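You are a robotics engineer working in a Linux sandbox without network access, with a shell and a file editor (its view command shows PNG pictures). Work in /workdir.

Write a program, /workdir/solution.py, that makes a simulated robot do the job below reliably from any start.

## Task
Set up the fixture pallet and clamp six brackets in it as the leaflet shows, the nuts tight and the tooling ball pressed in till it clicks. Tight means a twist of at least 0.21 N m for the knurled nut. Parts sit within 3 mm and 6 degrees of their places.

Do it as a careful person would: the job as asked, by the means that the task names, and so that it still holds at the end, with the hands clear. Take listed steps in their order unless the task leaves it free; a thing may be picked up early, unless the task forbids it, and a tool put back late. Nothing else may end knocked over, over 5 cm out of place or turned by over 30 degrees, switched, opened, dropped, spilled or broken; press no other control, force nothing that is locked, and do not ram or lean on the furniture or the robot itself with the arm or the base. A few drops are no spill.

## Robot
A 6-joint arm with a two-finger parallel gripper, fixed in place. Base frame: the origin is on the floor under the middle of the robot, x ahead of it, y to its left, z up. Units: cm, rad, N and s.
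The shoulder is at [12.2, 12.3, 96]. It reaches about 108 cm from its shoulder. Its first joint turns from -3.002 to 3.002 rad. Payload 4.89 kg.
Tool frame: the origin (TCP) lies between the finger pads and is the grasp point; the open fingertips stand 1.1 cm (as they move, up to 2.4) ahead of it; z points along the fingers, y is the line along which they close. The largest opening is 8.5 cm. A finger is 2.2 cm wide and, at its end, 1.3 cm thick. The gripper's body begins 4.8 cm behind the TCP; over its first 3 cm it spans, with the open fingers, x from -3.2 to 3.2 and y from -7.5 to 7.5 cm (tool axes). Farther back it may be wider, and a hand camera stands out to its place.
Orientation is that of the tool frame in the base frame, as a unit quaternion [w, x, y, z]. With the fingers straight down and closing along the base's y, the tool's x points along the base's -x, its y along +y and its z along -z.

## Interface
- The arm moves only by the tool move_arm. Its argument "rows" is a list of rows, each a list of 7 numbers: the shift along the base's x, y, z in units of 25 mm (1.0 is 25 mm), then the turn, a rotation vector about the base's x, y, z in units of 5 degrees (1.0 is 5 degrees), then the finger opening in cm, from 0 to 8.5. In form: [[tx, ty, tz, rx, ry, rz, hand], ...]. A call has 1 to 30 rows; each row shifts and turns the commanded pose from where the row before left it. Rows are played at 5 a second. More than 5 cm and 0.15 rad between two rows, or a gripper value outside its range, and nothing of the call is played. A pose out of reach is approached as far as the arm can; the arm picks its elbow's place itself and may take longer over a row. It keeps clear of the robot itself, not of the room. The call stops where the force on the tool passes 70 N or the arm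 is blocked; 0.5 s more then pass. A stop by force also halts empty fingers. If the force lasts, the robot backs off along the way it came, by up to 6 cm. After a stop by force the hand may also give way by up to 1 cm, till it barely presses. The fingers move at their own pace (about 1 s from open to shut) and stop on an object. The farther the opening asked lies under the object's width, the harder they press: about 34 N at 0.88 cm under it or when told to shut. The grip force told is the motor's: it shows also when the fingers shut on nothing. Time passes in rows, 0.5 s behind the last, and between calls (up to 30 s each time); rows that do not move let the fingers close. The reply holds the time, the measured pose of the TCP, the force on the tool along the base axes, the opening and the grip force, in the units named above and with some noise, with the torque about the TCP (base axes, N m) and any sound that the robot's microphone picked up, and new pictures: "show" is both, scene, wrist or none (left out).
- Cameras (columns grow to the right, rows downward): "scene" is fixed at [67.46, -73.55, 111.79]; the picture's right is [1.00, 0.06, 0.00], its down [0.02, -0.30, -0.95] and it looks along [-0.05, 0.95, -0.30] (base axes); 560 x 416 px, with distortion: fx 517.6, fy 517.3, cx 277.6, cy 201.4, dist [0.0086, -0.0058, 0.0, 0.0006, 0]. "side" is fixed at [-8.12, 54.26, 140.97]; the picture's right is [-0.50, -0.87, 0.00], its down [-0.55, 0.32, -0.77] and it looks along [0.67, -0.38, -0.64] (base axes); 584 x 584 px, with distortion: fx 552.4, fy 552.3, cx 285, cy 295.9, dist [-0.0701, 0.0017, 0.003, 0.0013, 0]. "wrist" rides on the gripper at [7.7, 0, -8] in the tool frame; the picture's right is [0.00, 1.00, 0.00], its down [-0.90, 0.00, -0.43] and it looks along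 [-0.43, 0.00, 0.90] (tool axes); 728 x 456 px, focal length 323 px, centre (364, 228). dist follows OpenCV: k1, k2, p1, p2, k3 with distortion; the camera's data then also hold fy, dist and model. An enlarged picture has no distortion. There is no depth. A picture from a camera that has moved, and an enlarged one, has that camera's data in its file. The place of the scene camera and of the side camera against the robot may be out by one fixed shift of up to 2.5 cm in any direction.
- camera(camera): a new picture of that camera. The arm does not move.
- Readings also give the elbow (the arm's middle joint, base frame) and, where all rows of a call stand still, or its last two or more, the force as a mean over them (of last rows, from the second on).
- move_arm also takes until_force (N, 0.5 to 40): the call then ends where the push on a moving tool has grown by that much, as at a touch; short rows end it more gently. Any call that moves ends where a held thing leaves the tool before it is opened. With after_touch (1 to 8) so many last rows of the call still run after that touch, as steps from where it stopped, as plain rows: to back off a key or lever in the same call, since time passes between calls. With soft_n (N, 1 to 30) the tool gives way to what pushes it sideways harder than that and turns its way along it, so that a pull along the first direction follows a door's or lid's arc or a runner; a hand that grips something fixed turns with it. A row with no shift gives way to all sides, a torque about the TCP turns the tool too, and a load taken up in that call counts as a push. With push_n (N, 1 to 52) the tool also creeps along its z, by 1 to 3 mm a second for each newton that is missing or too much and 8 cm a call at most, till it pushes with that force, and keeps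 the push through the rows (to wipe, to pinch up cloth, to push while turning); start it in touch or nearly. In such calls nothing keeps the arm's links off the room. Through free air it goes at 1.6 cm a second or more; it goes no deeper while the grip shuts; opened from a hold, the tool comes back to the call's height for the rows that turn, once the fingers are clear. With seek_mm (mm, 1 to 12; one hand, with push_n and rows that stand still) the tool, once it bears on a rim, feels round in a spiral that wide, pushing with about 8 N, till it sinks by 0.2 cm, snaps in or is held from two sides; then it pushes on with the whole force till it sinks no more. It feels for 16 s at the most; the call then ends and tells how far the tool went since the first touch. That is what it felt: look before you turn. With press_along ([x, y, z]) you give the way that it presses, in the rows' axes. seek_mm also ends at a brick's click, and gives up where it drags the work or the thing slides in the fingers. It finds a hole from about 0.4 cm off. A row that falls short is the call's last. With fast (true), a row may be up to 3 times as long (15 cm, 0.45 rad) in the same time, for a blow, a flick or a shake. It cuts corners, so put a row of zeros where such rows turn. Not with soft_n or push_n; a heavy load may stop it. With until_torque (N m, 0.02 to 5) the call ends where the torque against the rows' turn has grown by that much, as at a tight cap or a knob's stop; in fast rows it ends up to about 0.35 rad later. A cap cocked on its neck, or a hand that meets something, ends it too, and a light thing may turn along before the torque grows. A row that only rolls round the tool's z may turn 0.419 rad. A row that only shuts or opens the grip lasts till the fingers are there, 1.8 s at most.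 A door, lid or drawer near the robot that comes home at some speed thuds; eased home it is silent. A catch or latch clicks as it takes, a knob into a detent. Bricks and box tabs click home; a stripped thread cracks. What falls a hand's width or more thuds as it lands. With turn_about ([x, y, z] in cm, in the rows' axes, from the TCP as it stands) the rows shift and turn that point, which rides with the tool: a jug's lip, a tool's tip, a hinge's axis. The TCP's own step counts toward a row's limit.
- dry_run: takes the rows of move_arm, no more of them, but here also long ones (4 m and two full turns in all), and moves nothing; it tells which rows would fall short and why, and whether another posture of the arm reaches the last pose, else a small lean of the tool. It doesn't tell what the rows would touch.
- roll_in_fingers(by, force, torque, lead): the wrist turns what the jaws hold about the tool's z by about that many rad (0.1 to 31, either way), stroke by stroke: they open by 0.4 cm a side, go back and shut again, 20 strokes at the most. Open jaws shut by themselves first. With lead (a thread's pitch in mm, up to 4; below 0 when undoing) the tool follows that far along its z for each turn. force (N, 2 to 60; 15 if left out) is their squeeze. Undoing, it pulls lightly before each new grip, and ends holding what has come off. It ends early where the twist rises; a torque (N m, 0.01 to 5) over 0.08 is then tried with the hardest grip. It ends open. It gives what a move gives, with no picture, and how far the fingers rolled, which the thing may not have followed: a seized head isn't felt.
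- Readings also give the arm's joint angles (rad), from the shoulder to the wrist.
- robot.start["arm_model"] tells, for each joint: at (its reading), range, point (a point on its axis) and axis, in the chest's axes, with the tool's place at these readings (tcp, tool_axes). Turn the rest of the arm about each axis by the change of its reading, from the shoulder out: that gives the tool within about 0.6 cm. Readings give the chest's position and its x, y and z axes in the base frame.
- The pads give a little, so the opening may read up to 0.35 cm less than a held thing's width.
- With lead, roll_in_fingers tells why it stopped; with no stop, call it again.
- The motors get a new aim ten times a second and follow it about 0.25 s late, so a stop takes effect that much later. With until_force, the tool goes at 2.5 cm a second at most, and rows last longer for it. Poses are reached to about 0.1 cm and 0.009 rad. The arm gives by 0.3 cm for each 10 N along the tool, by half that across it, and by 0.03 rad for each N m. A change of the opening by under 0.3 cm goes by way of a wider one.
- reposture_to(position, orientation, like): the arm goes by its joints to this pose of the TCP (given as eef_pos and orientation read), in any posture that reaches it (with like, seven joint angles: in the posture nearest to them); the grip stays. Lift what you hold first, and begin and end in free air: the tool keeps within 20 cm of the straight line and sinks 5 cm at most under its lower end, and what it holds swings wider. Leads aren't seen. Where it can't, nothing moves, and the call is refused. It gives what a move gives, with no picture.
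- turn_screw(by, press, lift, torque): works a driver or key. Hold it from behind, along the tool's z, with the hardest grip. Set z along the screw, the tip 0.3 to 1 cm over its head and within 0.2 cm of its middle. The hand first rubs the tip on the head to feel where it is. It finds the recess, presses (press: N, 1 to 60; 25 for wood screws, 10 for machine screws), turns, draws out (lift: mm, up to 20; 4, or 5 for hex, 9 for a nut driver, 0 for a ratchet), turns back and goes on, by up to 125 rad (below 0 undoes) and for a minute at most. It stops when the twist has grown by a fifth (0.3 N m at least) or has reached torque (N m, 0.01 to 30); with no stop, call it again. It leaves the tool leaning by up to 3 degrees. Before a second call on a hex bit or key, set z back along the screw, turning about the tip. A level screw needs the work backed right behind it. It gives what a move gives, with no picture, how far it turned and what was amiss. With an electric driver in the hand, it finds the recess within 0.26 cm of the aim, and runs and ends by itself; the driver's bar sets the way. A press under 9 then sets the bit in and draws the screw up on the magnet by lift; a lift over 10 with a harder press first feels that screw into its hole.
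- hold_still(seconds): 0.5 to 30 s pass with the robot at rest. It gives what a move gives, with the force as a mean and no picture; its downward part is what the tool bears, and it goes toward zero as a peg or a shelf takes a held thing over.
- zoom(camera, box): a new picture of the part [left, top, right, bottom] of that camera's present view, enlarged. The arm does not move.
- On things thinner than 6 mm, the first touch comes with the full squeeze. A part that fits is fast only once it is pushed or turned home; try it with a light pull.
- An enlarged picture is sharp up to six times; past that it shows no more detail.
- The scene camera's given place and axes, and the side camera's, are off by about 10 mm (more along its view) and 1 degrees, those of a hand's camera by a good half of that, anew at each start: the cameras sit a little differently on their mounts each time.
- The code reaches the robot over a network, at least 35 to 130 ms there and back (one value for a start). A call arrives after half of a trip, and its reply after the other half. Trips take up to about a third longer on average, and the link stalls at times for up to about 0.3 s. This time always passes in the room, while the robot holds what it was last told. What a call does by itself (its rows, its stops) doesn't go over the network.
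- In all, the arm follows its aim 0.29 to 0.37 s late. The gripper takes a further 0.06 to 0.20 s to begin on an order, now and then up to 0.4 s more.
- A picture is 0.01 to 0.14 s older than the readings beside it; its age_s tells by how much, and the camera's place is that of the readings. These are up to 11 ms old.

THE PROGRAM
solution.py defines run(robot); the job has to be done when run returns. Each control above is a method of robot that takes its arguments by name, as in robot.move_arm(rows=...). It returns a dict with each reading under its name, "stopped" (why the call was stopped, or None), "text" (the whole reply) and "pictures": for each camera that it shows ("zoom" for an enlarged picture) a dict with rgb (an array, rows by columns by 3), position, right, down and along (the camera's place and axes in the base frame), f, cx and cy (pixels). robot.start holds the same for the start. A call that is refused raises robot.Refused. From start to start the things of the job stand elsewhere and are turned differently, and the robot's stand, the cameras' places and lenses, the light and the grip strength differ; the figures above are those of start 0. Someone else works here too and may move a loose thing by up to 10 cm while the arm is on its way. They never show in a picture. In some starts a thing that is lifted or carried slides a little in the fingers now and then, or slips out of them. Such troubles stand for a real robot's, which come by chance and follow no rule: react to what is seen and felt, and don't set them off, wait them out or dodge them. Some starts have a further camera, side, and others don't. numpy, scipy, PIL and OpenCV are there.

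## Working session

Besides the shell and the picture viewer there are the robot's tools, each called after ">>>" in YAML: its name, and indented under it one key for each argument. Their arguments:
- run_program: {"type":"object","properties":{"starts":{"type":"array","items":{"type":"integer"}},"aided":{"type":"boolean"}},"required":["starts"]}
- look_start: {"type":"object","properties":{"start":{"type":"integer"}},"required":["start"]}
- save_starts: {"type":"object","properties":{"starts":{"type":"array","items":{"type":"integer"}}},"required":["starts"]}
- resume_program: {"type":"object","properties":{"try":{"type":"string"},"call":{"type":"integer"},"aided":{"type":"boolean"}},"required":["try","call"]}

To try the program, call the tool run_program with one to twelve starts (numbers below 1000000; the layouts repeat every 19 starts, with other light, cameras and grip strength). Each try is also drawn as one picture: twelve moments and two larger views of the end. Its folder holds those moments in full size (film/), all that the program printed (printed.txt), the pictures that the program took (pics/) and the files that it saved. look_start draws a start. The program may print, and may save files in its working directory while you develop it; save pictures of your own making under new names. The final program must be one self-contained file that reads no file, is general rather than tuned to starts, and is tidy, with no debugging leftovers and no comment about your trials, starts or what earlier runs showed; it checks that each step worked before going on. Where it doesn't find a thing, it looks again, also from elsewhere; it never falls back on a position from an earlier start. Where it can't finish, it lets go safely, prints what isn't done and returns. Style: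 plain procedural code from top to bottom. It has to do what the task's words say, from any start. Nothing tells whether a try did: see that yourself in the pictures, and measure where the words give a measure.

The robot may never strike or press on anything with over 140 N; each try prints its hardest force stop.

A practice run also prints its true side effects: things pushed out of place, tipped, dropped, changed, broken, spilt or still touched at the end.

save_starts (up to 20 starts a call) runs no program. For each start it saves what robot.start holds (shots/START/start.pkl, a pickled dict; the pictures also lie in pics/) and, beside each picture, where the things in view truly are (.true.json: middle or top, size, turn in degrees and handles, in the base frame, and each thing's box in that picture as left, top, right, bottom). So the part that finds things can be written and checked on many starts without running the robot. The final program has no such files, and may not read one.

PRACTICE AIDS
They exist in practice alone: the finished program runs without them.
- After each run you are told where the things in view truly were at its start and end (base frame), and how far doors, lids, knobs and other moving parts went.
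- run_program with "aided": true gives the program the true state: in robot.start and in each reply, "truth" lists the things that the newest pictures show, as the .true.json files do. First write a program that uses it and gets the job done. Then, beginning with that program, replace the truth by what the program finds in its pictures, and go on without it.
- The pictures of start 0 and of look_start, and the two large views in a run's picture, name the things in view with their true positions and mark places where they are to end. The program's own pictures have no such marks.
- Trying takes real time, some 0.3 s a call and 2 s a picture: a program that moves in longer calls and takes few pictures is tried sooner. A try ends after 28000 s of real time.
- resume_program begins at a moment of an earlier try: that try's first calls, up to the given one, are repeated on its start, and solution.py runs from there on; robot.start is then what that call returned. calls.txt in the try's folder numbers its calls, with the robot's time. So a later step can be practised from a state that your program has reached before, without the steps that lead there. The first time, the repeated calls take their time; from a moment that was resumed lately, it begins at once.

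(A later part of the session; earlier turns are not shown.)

View /workdir/m.png

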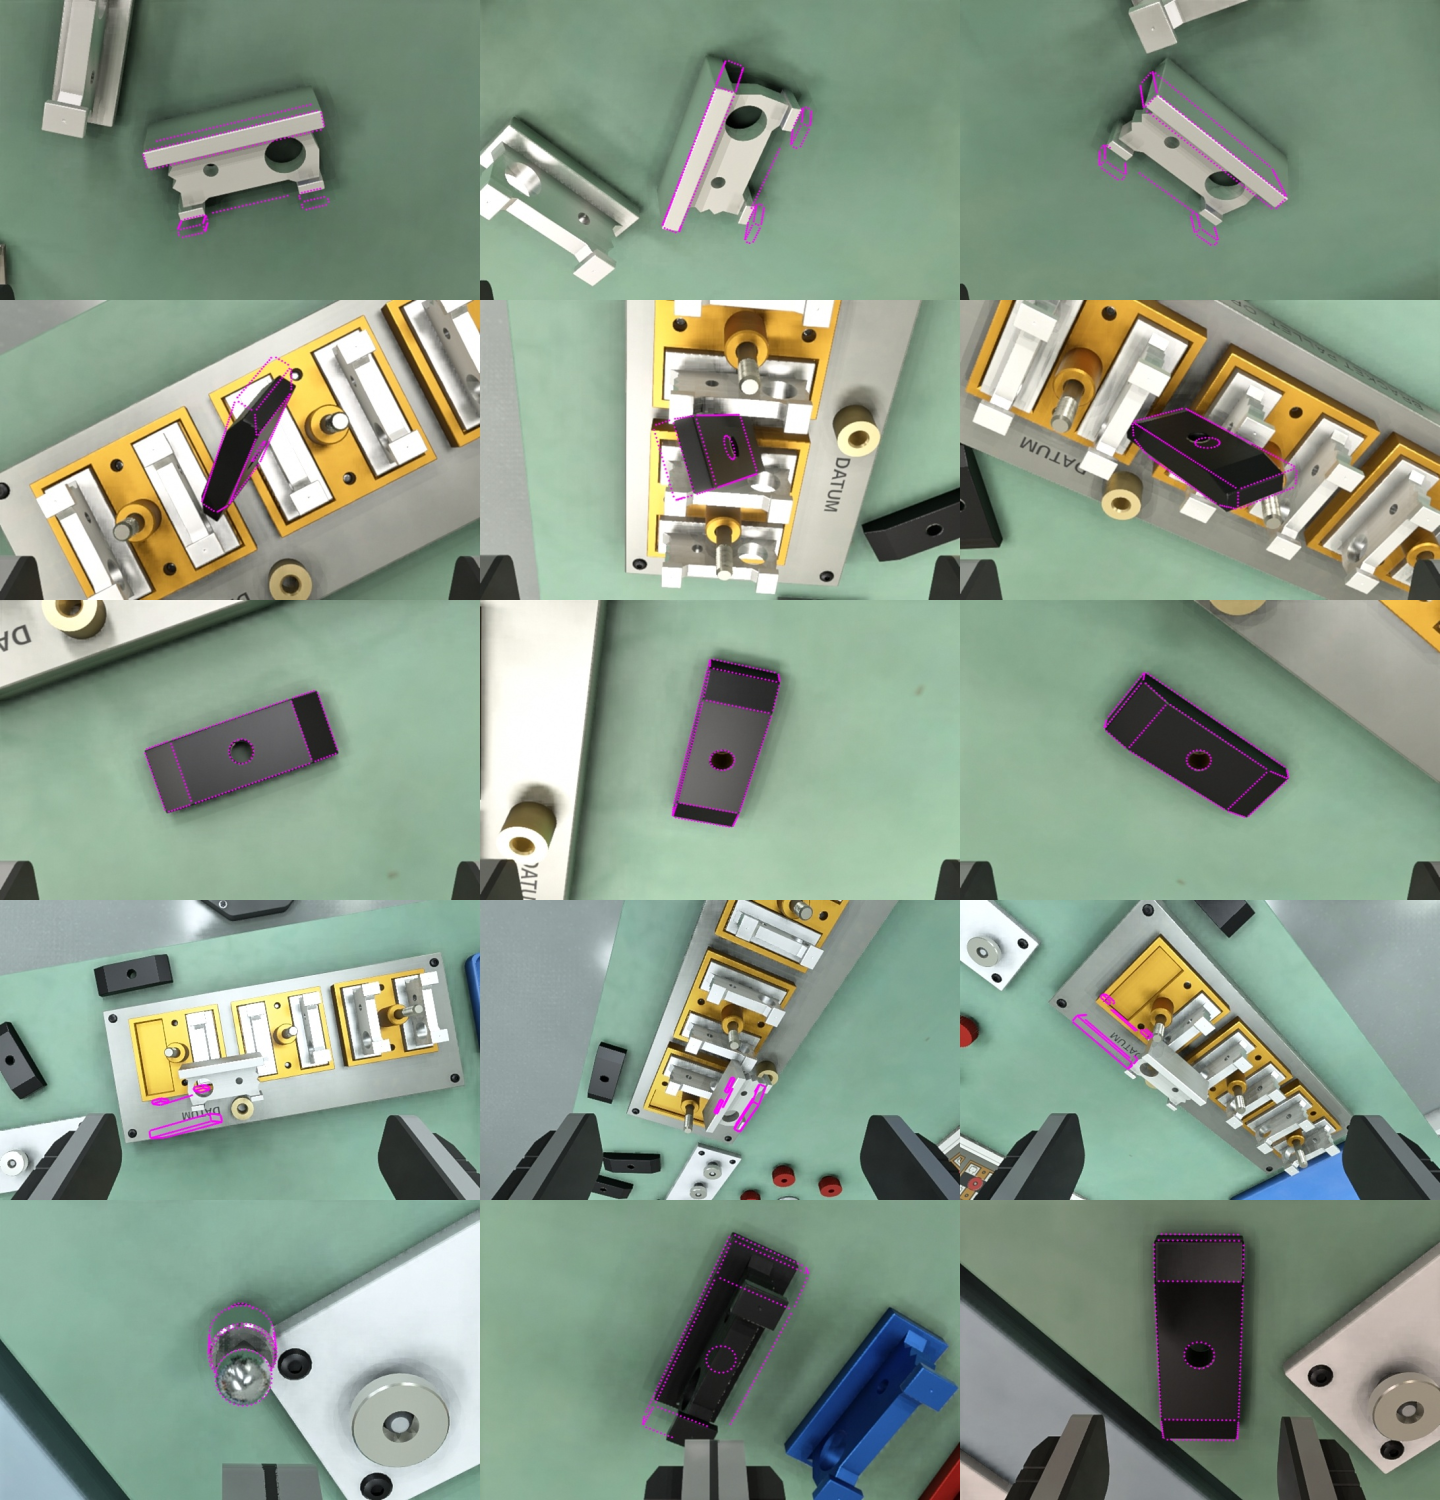

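```bash
cd /workdir; ls; wc -l src/*; cat build.sh 2>/dev/null || cat src/build.sh; ls runs | tail -30
```

```text
__pycache__
ana.py
both.sh
build.sh
dev.py
dev_drop.py
dev_fast.py
dev_log.py
dev_m1.py
dev_m2.py
dev_m3.py
dev_survey.py
ed.py
ev.sh
evs.sh
lg.sh
lib_explore.py
m.png
mont.py
o1.txt
o2.txt
pics
prof
runs
shots
solution.py
src
src_v1
start0
t1.py
t10.py
t11.py
t12.py
t13.py
t14.py
t15.py
t16.py
t17.py
t18.py
t19.py
t2.py
t20.py
t21.py
t3.py
t4.py
t5.py
t6.py
t7.py
t8.py
t9.py
th.py
tmp
   14 src/a_head.py
  360 src/b_geom.py
  151 src/c_models.py
  242 src/d_arm.py
  113 src/e_pallet.py
  351 src/f_survey.py
  277 src/g_pick.py
  212 src/h_place.py
 1720 total
#!/bin/bash
# usage: build.sh [extra dev file]
cd /workdir; cat src/*.py $@ > solution.py; python3 -m py_compile solution.py && echo built
017_start28
017_start29
017_start30
017_start32
017_start33
017_start34
018_start20
018_start21
018_start22
018_start25
018_start26
018_start27
018_start28
018_start29
018_start30
018_start32
018_start33
018_start34
019_start19
019_start20
019_start21
019_start22
019_start23
019_start24
019_start26
019_start30
019_start31
019_start35
019_start36
019_start37
```

```bash
cd /workdir; cat src/a_head* src/b_geom* src/c_models*
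```

```text
"""Set up the fixture pallet: three nests, six brackets, three straps, washers and nuts, and the tooling ball.

Lengths are in cm and angles in rad.  A pose is a 4 x 4 matrix.  The pallet's frame has its origin at the foot of
the middle stud, x along the studs towards the datum bush, y to the back and z up.  A part's frame has its origin in
the middle of its underside.
"""
from functools import lru_cache

import cv2
import numpy as np
from scipy.optimize import least_squares
from scipy.spatial import ConvexHull
from scipy.spatial.transform import Rotation

# ---------------------------------------------------------------- poses

UP = np.array([0.0, 0.0, 1.0])


def make_pose(shift=(0, 0, 0), turn=(0, 0, 0)):
    pose = np.eye(4)
    pose[:3, :3] = cv2.Rodrigues(np.array(turn, float))[0]
    pose[:3, 3] = shift
    return pose


def flat_pose(x, y, z, yaw=0.0):
    return make_pose((x, y, z), (0, 0, yaw))


def raised(pose, height):
    return flat_pose(0, 0, height) @ pose


def inverse(pose):
    return np.linalg.inv(pose)


def apply(pose, points):
    return np.asarray(points, float) @ pose[:3, :3].T + pose[:3, 3]


def turn_of(pose):
    return Rotation.from_matrix(pose[:3, :3]).as_rotvec()


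def yaw_of(pose):
    return np.arctan2(pose[1, 0], pose[0, 0])


def shifted(pose, values):
    """The pose moved by values[:3] and turned about its own origin by values[3:], in the outer frame's axes."""
    turn = (0, 0, values[3]) if len(values) == 4 else values[3:]
    return flat_pose(*(pose[:3, 3] + values[:3])) @ make_pose(turn=turn) @ flat_pose(*-pose[:3, 3]) @ pose


def difference(pose, other):
    """The shift and turn that take the other pose to this one."""
    return np.r_[pose[:3, 3] - other[:3, 3], turn_of(pose @ inverse(other))]


def wrap(angle, period=2 * np.pi):
    return (angle + period / 2) % period - period / 2


def unit(vectors):
    return vectors / np.maximum(np.linalg.norm(vectors, axis=-1, keepdims=True), 1e-9)


def span(a, b):
    """Distance between two points, seen from above."""
    return float(np.hypot(a[0] - b[0], a[1] - b[1]))


def best_of(scored):
    """The (score, thing) pair with the highest score."""
    return max(scored, key=lambda item: item[0])


# ---------------------------------------------------------------- wire models

def new_model(step):
    """Fixed edges, round bodies whose outline depends on the view, and convex solids that hide edges."""
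    return {"step": step, "edges": [], "rods": [], "balls": [], "pieces": [], "solids": []}


def add_line(model, a, b):
    a, b = np.array(a, float), np.array(b, float)
    count = max(2, int(round(np.linalg.norm(b - a) / model["step"])))
    share = (np.arange(count)[:, None] + 1.0) / (count + 1)
    model["edges"].append((a + share * (b - a), np.tile(unit(b - a), (count, 1))))


def add_loop(model, corners):
    for a, b in zip(corners, corners[1:] + corners[:1]):
        add_line(model, a, b)


def rectangle(x0, x1, y0, y1, z):
    return [(x0, y0, z), (x1, y0, z), (x1, y1, z), (x0, y1, z)]


def add_circle(model, centre, radius, axis=2):
    count = max(14, int(round(2 * np.pi * radius / model["step"])))
    angle = np.arange(count) * 2 * np.pi / count
    radial = np.roll(np.stack([np.cos(angle), np.sin(angle), 0 * angle], 1), axis - 2, 1)
    tangent = np.roll(np.stack([-np.sin(angle), np.cos(angle), 0 * angle], 1), axis - 2, 1)
    model["edges"].append((np.array(centre) + radius * radial, tangent))


def add_hole(model, x, y, radius, height):
    add_circle(model, (x, y, 0), radius)
    add_circle(model, (x, y, height), radius)


def solid_of(corners):
    """The convex body round some corners, as the normals and offsets of its faces."""
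    faces = np.unique(ConvexHull(corners).equations.round(5), axis=0)
    return faces[:, :3], -faces[:, 3]


def add_solid(model, corners):
    model["pieces"].append(np.array(corners, float))
    model["solids"].append(solid_of(corners))


def block(x0, x1, y0, y1, z0, z1):
    return rectangle(x0, x1, y0, y1, z0) + rectangle(x0, x1, y0, y1, z1)


def prism(x, y, radius, z0, z1):
    return [(x + radius * np.cos(a), y + radius * np.sin(a), z) for a in np.arange(16) * np.pi / 8 for z in (z0, z1)]


def add_box(model, x0, x1, y0, y1, z0, z1):
    top, bottom = rectangle(x0, x1, y0, y1, z1), rectangle(x0, x1, y0, y1, z0)
    add_loop(model, top)
    add_loop(model, bottom)
    for a, b in zip(top, bottom):
        add_line(model, a, b)
    add_solid(model, top + bottom)


def add_rod(model, x, y, radius, z0, z1, rims=()):
    model["rods"].append((x, y, radius, z0, z1))
    add_solid(model, prism(x, y, 0.995 * radius, z0, z1))
    for z in rims:
        add_circle(model, (x, y, z), radius)


def points_on(pieces, spacing):
    """The corners of some convex pieces and the points halfway between them, thinned out to a spacing."""
    points = np.vstack([((corners[:, None] + corners) / 2).reshape(-1, 3) for corners in pieces])
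    return points[np.unique((points / spacing).round(), axis=0, return_index=True)[1]]


def hidden(points, eye, solids):
    """Which points have a solid between themselves and the eye."""
    result = np.zeros(len(points), bool)
    for normals, offsets in solids:
        outside = normals @ points.T - (offsets - 0.015)[:, None]
        rate = (normals @ eye - offsets + 0.015)[:, None] - outside + 1e-9
        crossing = -outside / rate
        first = np.where(rate < 0, crossing, 0).max(0, initial=0)
        result |= first < np.where(rate < 0, 1, crossing).min(0, initial=1)
    return result


def outline(model, eye):
    """The model's edges as seen from the eye, hidden ones included: a list of (points, tangents)."""
    edges = list(model["edges"])
    for x, y, radius, z0, z1 in model["rods"]:
        count = max(2, int(round((z1 - z0) / model["step"])))
        heights = z0 + (z1 - z0) * (np.arange(count) + 1.0) / (count + 1)
        away = span(eye, (x, y))
        if away > 3 * radius:
            for side in (-1, 1):
                angle = np.arctan2(eye[1] - y, eye[0] - x) + side * np.arccos(radius / away)
                foot = np.array([x + radius * np.cos(angle), y + radius * np.sin(angle), 0])
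                edges.append((foot + heights[:, None] * UP, np.tile(UP, (count, 1))))
    for centre, radius in model["balls"]:
        sight = unit(eye - centre)
        first = unit(np.cross(sight, (0.6, 0.8, 0)))
        second = np.cross(sight, first)
        angle = np.arange(40)[:, None] * np.pi / 20
        edges.append((centre + radius * (np.cos(angle) * first + np.sin(angle) * second),
                      np.cos(angle) * second - np.sin(angle) * first))
    return edges


# ---------------------------------------------------------------- pictures

def project(view, points):
    local = (points - view["pose"][:3, 3]) @ view["pose"][:3, :3]
    return view["centre"] + view["f"] * local[..., :2] / np.maximum(local[..., 2:], 0.5)


def sight_lines(view, pixels):
    flat = (np.asarray(pixels, float) - view["centre"]) / view["f"]
    return np.concatenate([flat, np.ones_like(flat[..., :1])], -1) @ view["pose"][:3, :3].T


def on_plane(view, pixels, z):
    lines, eye = sight_lines(view, pixels), view["pose"][:3, 3]
    return eye + lines * (z - eye[2]) / np.minimum(lines[..., 2:], -1e-3)


def in_picture(view, pixels, margin):
    height, width = view["rgb"].shape[:2]
    u, v = pixels[..., 0], pixels[..., 1]
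    return (u >= margin) & (v >= margin) & (u <= width - 1 - margin) & (v <= height - 1 - margin)


def mask_at(view, mask, points):
    """A mask's values at points in the room; False outside the picture."""
    pixels = project(view, points)
    spots = np.rint(pixels).astype(int)
    return in_picture(view, pixels, 0) & mask[spots[..., 1].clip(0, mask.shape[0] - 1),
                                              spots[..., 0].clip(0, mask.shape[1] - 1)]


def disc(radius):
    return cv2.getStructuringElement(cv2.MORPH_ELLIPSE, (2 * radius + 1, 2 * radius + 1))


def silhouette(view, pieces, margin):
    """The pixels that some convex pieces cover, and a margin round them."""
    covered = np.zeros(view["rgb"].shape[:2], np.uint8)
    for corners in pieces:
        cv2.fillConvexPoly(covered, cv2.convexHull(project(view, corners).astype(np.int32)), 1)
    return cv2.dilate(covered, disc(margin)) > 0


def sample(image, pixels):
    grid = np.asarray(pixels, np.float32).reshape(len(pixels), -1, 2)
    values = cv2.remap(image, grid, None, cv2.INTER_LINEAR, borderMode=cv2.BORDER_REPLICATE)
    return values.reshape(pixels.shape[:-1] + image.shape[2:])


def tones(view):
    """The picture with its dark shades spread out, so that edges count alike on black and on bright parts."""
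    if "tones" not in view:
        view["tones"] = cv2.GaussianBlur(np.sqrt(view["rgb"].astype(np.float32) + 6) * 16, (0, 0), 0.9)
    return view["tones"]


def seen_edges(view, model, pose):
    """The visible edge points in the model's frame, their pixels, and the edges' normals in the picture."""
    eye = apply(inverse(pose), view["pose"][:3, 3])
    edges = outline(model, eye)
    points, tangents = np.vstack([e[0] for e in edges]), np.vstack([e[1] for e in edges])
    world = apply(pose, points)
    pixels = project(view, world)
    keep = in_picture(view, pixels, 4) & (np.abs(np.sum(unit(eye - points) * tangents, 1)) < 0.96)
    keep &= ~hidden(points, eye, model["solids"])
    doubtful = keep & ~mask_at(view, view["unscreened"], world)
    if doubtful.any():
        keep[doubtful] = ~hidden(world[doubtful], view["pose"][:3, 3], view["screens"])
    along = unit(project(view, apply(pose, points + 0.01 * tangents)) - pixels)
    return points[keep], pixels[keep], np.stack([-along[:, 1], along[:, 0]], 1)[keep]


def match_edges(view, pixels, normals, reach):
    """For each model point, the offset (px) along its normal to the likeliest edge, and how clear that edge is."""
    steps = np.arange(-int(reach) - 2, int(reach) + 3)
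    along = np.stack([normals[:, 1], -normals[:, 0]], 1)
    grid = (pixels[:, None, None] + steps[:, None, None] * normals[:, None, None]
            + np.linspace(-2, 2, 3)[:, None] * along[:, None, None])
    profile = sample(tones(view), grid).mean(2)
    slope = np.linalg.norm(profile[:, 2:] - profile[:, :-2], axis=2) / 2
    before, here, after = slope[:, :-2], slope[:, 1:-1], slope[:, 2:]
    steps = steps[2:-2]
    merit = np.sqrt(here) * ((here >= before) & (here > after)) * np.exp(-0.7 * (steps / reach) ** 2)
    rows, best = np.arange(len(pixels)), merit.argmax(1)
    a, b, c = before[rows, best], here[rows, best], after[rows, best]
    offset = steps[best] + np.clip((a - c) / np.minimum(2 * (a - 2 * b + c), -1e-6), -0.5, 0.5)
    return offset, np.clip((b - 1.2) / 5, 0, 1) * (merit[rows, best] > 0)


def pixels_per_cm(view, pose):
    return view["f"] / np.linalg.norm(view["pose"][:3, 3] - pose[:3, 3])


def fit_edges(model, scene_of, spread, reaches):
    """Fit parameters so that the model's edges fall on the pictures' edges.

    scene_of(parameters) gives a list of (view, pose of the model); the parameters start at zero and are expected
    within spread.  reaches (cm) says how far edges are looked for in each round.
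    """
    spread = np.array(spread, float)
    values = np.zeros(len(spread))
    for reach in reaches:
        matches = []
        for view, pose in scene_of(values):
            points, pixels, normals = seen_edges(view, model, pose)
            reach_px = max(2.0, reach * pixels_per_cm(view, pose))
            offset, clear = match_edges(view, pixels, normals, reach_px) if len(points) else (np.zeros(0),) * 2
            matches.append((points, pixels + offset[:, None] * normals, normals, clear, np.full(len(points), reach_px)))

        def misses(trial):
            return np.concatenate([np.sum((project(view, apply(pose, m[0])) - m[1]) * m[2], 1)
                                   for (view, pose), m in zip(scene_of(trial), matches)])

        clear, scale = np.concatenate([m[3] for m in matches]), 0.3 * np.concatenate([m[4] for m in matches])
        miss = misses(values)
        slopes = np.stack([(misses(values + 1e-4 * step) - miss) / 1e-4 for step in np.eye(len(values))], 1)
        change = np.zeros(len(values))
        for widen in (2.5, 1.5, 1.0, 1.0):
            weight = clear / (1 + ((miss + slopes @ change) / (widen * scale)) ** 2) ** 2 / (3 * scale) ** 2
            change = -np.linalg.solve(slopes.T @ (slopes * weight[:, None]) + np.diag(spread ** -2),
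                                      slopes.T @ (weight * miss) + values / spread ** 2)
        values = values + change
    return values


def double_angle(normals):
    return np.stack([normals[:, 0] ** 2 - normals[:, 1] ** 2, 2 * normals[:, 0] * normals[:, 1]], 1)


def edge_field(view, shrink):
    """Edge directions as double-angle vectors, at 1 / shrink of the picture's size and within its focus, if any."""
    if ("field", shrink) not in view:
        small, focus = (cv2.resize(image, None, fx=1 / shrink, fy=1 / shrink, interpolation=cv2.INTER_AREA)
                        for image in (tones(view), view.get("focus", np.ones(view["rgb"].shape[:2], np.float32))))
        gx, gy = cv2.Sobel(small, -1, 1, 0) / 8, cv2.Sobel(small, -1, 0, 1) / 8
        xx, yy, xy = (cv2.transform(product, np.ones((1, 3))) for product in (gx * gx, gy * gy, gx * gy))
        view["field", shrink] = np.dstack([xx - yy, 2 * xy]) * (focus / (xx + yy + 40))[..., None]
    return view["field", shrink]


def agreement(view, model, pose, slack=0.05):
    """The share of the model's visible edge points that have an edge of the right direction within slack."""
    points, pixels, normals = seen_edges(view, model, pose)
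    if len(points) < 12:
        return 0.0
    slack_px = max(1.0, slack * pixels_per_cm(view, pose))
    offset, clear = match_edges(view, pixels, normals, slack_px + 2)
    found = sample(edge_field(view, 1), pixels + offset[:, None] * normals)
    parallel = np.sum(unit(found) * double_angle(normals), 1) > 0.5
    return float(np.mean(np.minimum(2 * clear, 1) * (np.abs(offset) < slack_px) * parallel))


def slide_scores(view, model, pose, shifts, step):
    """How well the model's edges suit the picture after each of many shifts, which lie about step apart."""
    points, _, normals = seen_edges(view, model, pose)
    if len(points) < 12:
        return np.zeros(len(shifts))
    shrink, some = max(1, int(round(step * pixels_per_cm(view, pose)))), slice(None, None, 1 + len(points) // 160)
    local = apply(inverse(view["pose"]) @ pose, points[some]).T.astype(np.float32)
    moves = (shifts @ view["pose"][:3, :3]).T.astype(np.float32)
    scale = np.float32(view["f"] / shrink) / (local[2] + moves[2][:, None])
    u, v = ((local[k] + moves[k][:, None]) * scale + np.float32((view["centre"][k] + 0.5) / shrink - 0.5) for k in (0, 1))
    found = cv2.remap(edge_field(view, shrink), u, v, cv2.INTER_NEAREST).reshape(len(shifts), -1)
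    return found @ double_angle(normals[some]).ravel().astype(np.float32) / local.shape[1]


def search(views, model, pose, radius, turns, step):
    """Slide the model by up to radius and turn it about the vertical; gives the best (score, pose)."""
    ticks = np.arange(-np.ceil(radius / step), np.ceil(radius / step) + 1) * step
    shifts = np.stack(np.meshgrid(ticks, ticks, 0), -1).reshape(-1, 3)
    shifts = shifts[np.linalg.norm(shifts, axis=1) <= radius + step / 2]
    middle, fits = flat_pose(*apply(pose, model["middle"])), []
    for turn in turns:
        turned = middle @ flat_pose(0, 0, 0, turn) @ inverse(middle) @ pose
        scores = np.mean([slide_scores(view, model, turned, shifts, step) for view in views], 0)
        fits.append((scores.max(), flat_pose(*shifts[scores.argmax()]) @ turned))
    return best_of(fits)


def refine(views, model, pose, spread, reaches):
    """The pose that fits best; spread is how far it may shift (3 values) and turn (1 or 3 values)."""
    return shifted(pose, fit_edges(model, lambda v: [(view, shifted(pose, v)) for view in views], spread, reaches))


# ---------------------------------------------------------------- the parts, as made

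BENCH_HEIGHT = 74.0     # only a first guess: the pallet's measured height replaces it
PALLET = (-16.4, 16.4, -5.22, 7.62, -2.2, 0.0)
STUDS = (-9.6, 0.0, 9.6)
STUD_TOP = 6.3
BUSH = (4.8, 6.0, 1.6)


def pallet_model():
    model = new_model(0.3)
    add_loop(model, rectangle(*PALLET[:4], 0))
    add_solid(model, block(*PALLET))
    for x in STUDS:
        add_rod(model, x, 0, 0.378, 0, STUD_TOP - 0.1, [0])
        add_circle(model, (x, 0, STUD_TOP), 0.275)
        for y in (-2.8, 2.8):
            add_rod(model, x, y, 0.29, 0, 0.5, [0])
    add_rod(model, *BUSH[:2], 1.0, 0, BUSH[2], [0, BUSH[2]])
    add_circle(model, BUSH, 0.5)
    for x in (-15.6, 15.6):
        for y in (-4.4, 6.8):
            add_circle(model, (x, y, 0.02), 0.435)
    return dict(model, middle=np.array([0, 1.2, 0]))


def nest_model():
    model = new_model(0.2)
    add_box(model, -4.19, 4.19, -3.88, 3.88, 0, 1.2)
    add_rod(model, 0, 0, 0.9, 1.2, 3.35, [1.2, 3.35])
    add_hole(model, 0, 0, 0.45, 3.4)
    for side in (-1, 1):
        add_hole(model, 0, 2.8 * side, 0.32, 1.2)
        add_loop(model, rectangle(1.04 * side, 3.76 * side, -3.46, 3.46, 1.2))
    return dict(model, middle=np.array([0, 0, 1.2]))


def bracket_model():
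    """The big bore is at the +y end."""
    model = new_model(0.15)
    add_box(model, -1.195, 1.195, -3.29, 3.29, 0, 0.7)
    add_box(model, -0.685, 0.685, 1.9, 2.89, 3.28, 3.6)
    add_box(model, -0.685, 0.685, -2.89, -1.9, 3.28, 3.6)
    add_solid(model, block(-0.4, 0.4, -2.8, 2.8, 0.7, 3.0))
    for x in (-0.4, 0.4):
        add_line(model, (x, -1.6, 3.0), (x, 1.6, 3.0))
        add_line(model, (x, -2.8, 0.7), (x, 2.8, 0.7))
    return dict(model, middle=np.array([0, 0, 1.6]))


def bores_model():
    """Only the bracket's two bores: they tell its ends apart."""
    model = dict(bracket_model(), step=0.1, edges=[])
    for x in (-0.4, 0.4):
        add_circle(model, (x, 1.7, 1.9), 0.8, 0)
        add_circle(model, (x, -1.2, 1.8), 0.3, 0)
    return model


def strap_model():
    model = new_model(0.15)
    add_loop(model, rectangle(-3.79, 3.79, -1.38, 1.38, 0))
    add_loop(model, rectangle(-2.6, 2.6, -1.38, 1.38, 1.2))
    add_hole(model, 0, 0, 0.5, 1.2)
    for end in (-1, 1):
        add_line(model, (3.79 * end, -1.38, 0.8), (3.79 * end, 1.38, 0.8))
        for y in (-1.38, 1.38):
            add_line(model, (3.79 * end, y, 0.8), (2.6 * end, y, 1.2))
            add_line(model, (3.79 * end, y, 0), (3.79 * end, y, 0.8))
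    add_solid(model, block(-3.79, 3.79, -1.38, 1.38, 0, 0.8) + rectangle(-2.6, 2.6, -1.38, 1.38, 1.2))
    return dict(model, middle=np.array([0, 0, 0.6]))


def chamfers_model():
    """Only the upper edges of the strap's chamfers: they tell its top from its underside."""
    model = dict(strap_model(), step=0.08, edges=[])
    for x in (-2.6, 2.6):
        add_line(model, (x, -1.2, 1.2), (x, 1.2, 1.2))
    return model


def washer_model():
    model = new_model(0.1)
    add_rod(model, 0, 0, 1.2, 0.03, 0.57, [0.03, 0.57])
    add_hole(model, 0, 0, 0.445, 0.6)
    return dict(model, middle=np.array([0, 0, 0.3]))


def nut_model():
    model = new_model(0.1)
    add_rod(model, 0, 0, 1.47, 0.6, 1.8, [0.6, 1.8])
    add_rod(model, 0, 0, 0.9, 0, 0.6, [0])
    add_hole(model, 0, 0, 0.425, 1.8)
    return dict(model, middle=np.array([0, 0, 1.2]))


def ball_model():
    model = new_model(0.1)
    add_solid(model, prism(0, 0, 0.25, 0, 0.14))
    add_rod(model, 0, 0, 0.392, 0.14, 1.3, [0.14])
    add_rod(model, 0, 0, 0.795, 1.3, 2.43, [1.3, 2.43])
    add_circle(model, (0, 0, 2.5), 0.735)
    add_rod(model, 0, 0, 0.3, 2.5, 3.1)
    model["balls"].append((np.array([0, 0, 3.63]), 0.623))
    add_solid(model, prism(0, 0, 0.6, 3.5, 3.76) + prism(0, 0, 0.3, 3.1, 4.15))
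    return dict(model, middle=np.array([0, 0, 2.2]))


def holder_model():
    """The ball's empty holder stays where it is; it is looked for only because it resembles a washer."""
    model = new_model(0.12)
    add_rod(model, 0, 0, 1.99, 0, 0.28, [0, 0.28])
    add_rod(model, 0, 0, 0.9, 0.28, 1.97, [0.28, 1.97])
    add_circle(model, (0, 0, 1.97), 0.45)
    return dict(model, middle=np.array([0, 0, 0.6]))


MODELS = {"pallet": pallet_model(), "nest": nest_model(), "bracket": bracket_model(), "strap": strap_model(),
          "washer": washer_model(), "nut": nut_model(), "ball": ball_model(), "holder": holder_model(),
          "bores": bores_model(), "chamfers": chamfers_model()}
SIZE = {"nest": (8.4, 7.8, 3.4), "bracket": (2.4, 6.6, 3.6), "strap": (7.6, 2.76, 1.2), "washer": (2.4, 2.4, 0.6),
        "nut": (3.0, 3.0, 1.8), "ball": (1.6, 1.6, 4.3), "holder": (4.0, 4.0, 2.0)}
POINTS = {kind: points_on(MODELS[kind]["pieces"], 0.5) for kind in SIZE}
ROUND = ("washer", "nut", "ball", "holder")


def middle_of(kind, pose):
    return apply(pose, MODELS[kind]["middle"])


def underside(kind, pose):
    """The height of a part's lowest point."""
    return min(apply(pose, corners)[:, 2].min() for corners in MODELS[kind]["pieces"])


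def upright(pose):
    return pose[2, 2] > 0.9999


def turned_over(kind, pose):
    return pose @ make_pose((0, 0, SIZE[kind][2]), (np.pi, 0, 0))


def resting_pose(kind, pose, side, height):
    """The pose turned about the part's middle until a side of it is down, with that side at a height."""
    down, middle = pose[:3, :3] @ side, flat_pose(*middle_of(kind, pose))
    turn = unit(np.cross(UP, down)) * np.arccos(np.clip(-down[2], -1, 1))
    pose = middle @ make_pose(turn=turn) @ inverse(middle) @ pose
    return raised(pose, height - underside(kind, pose))
```

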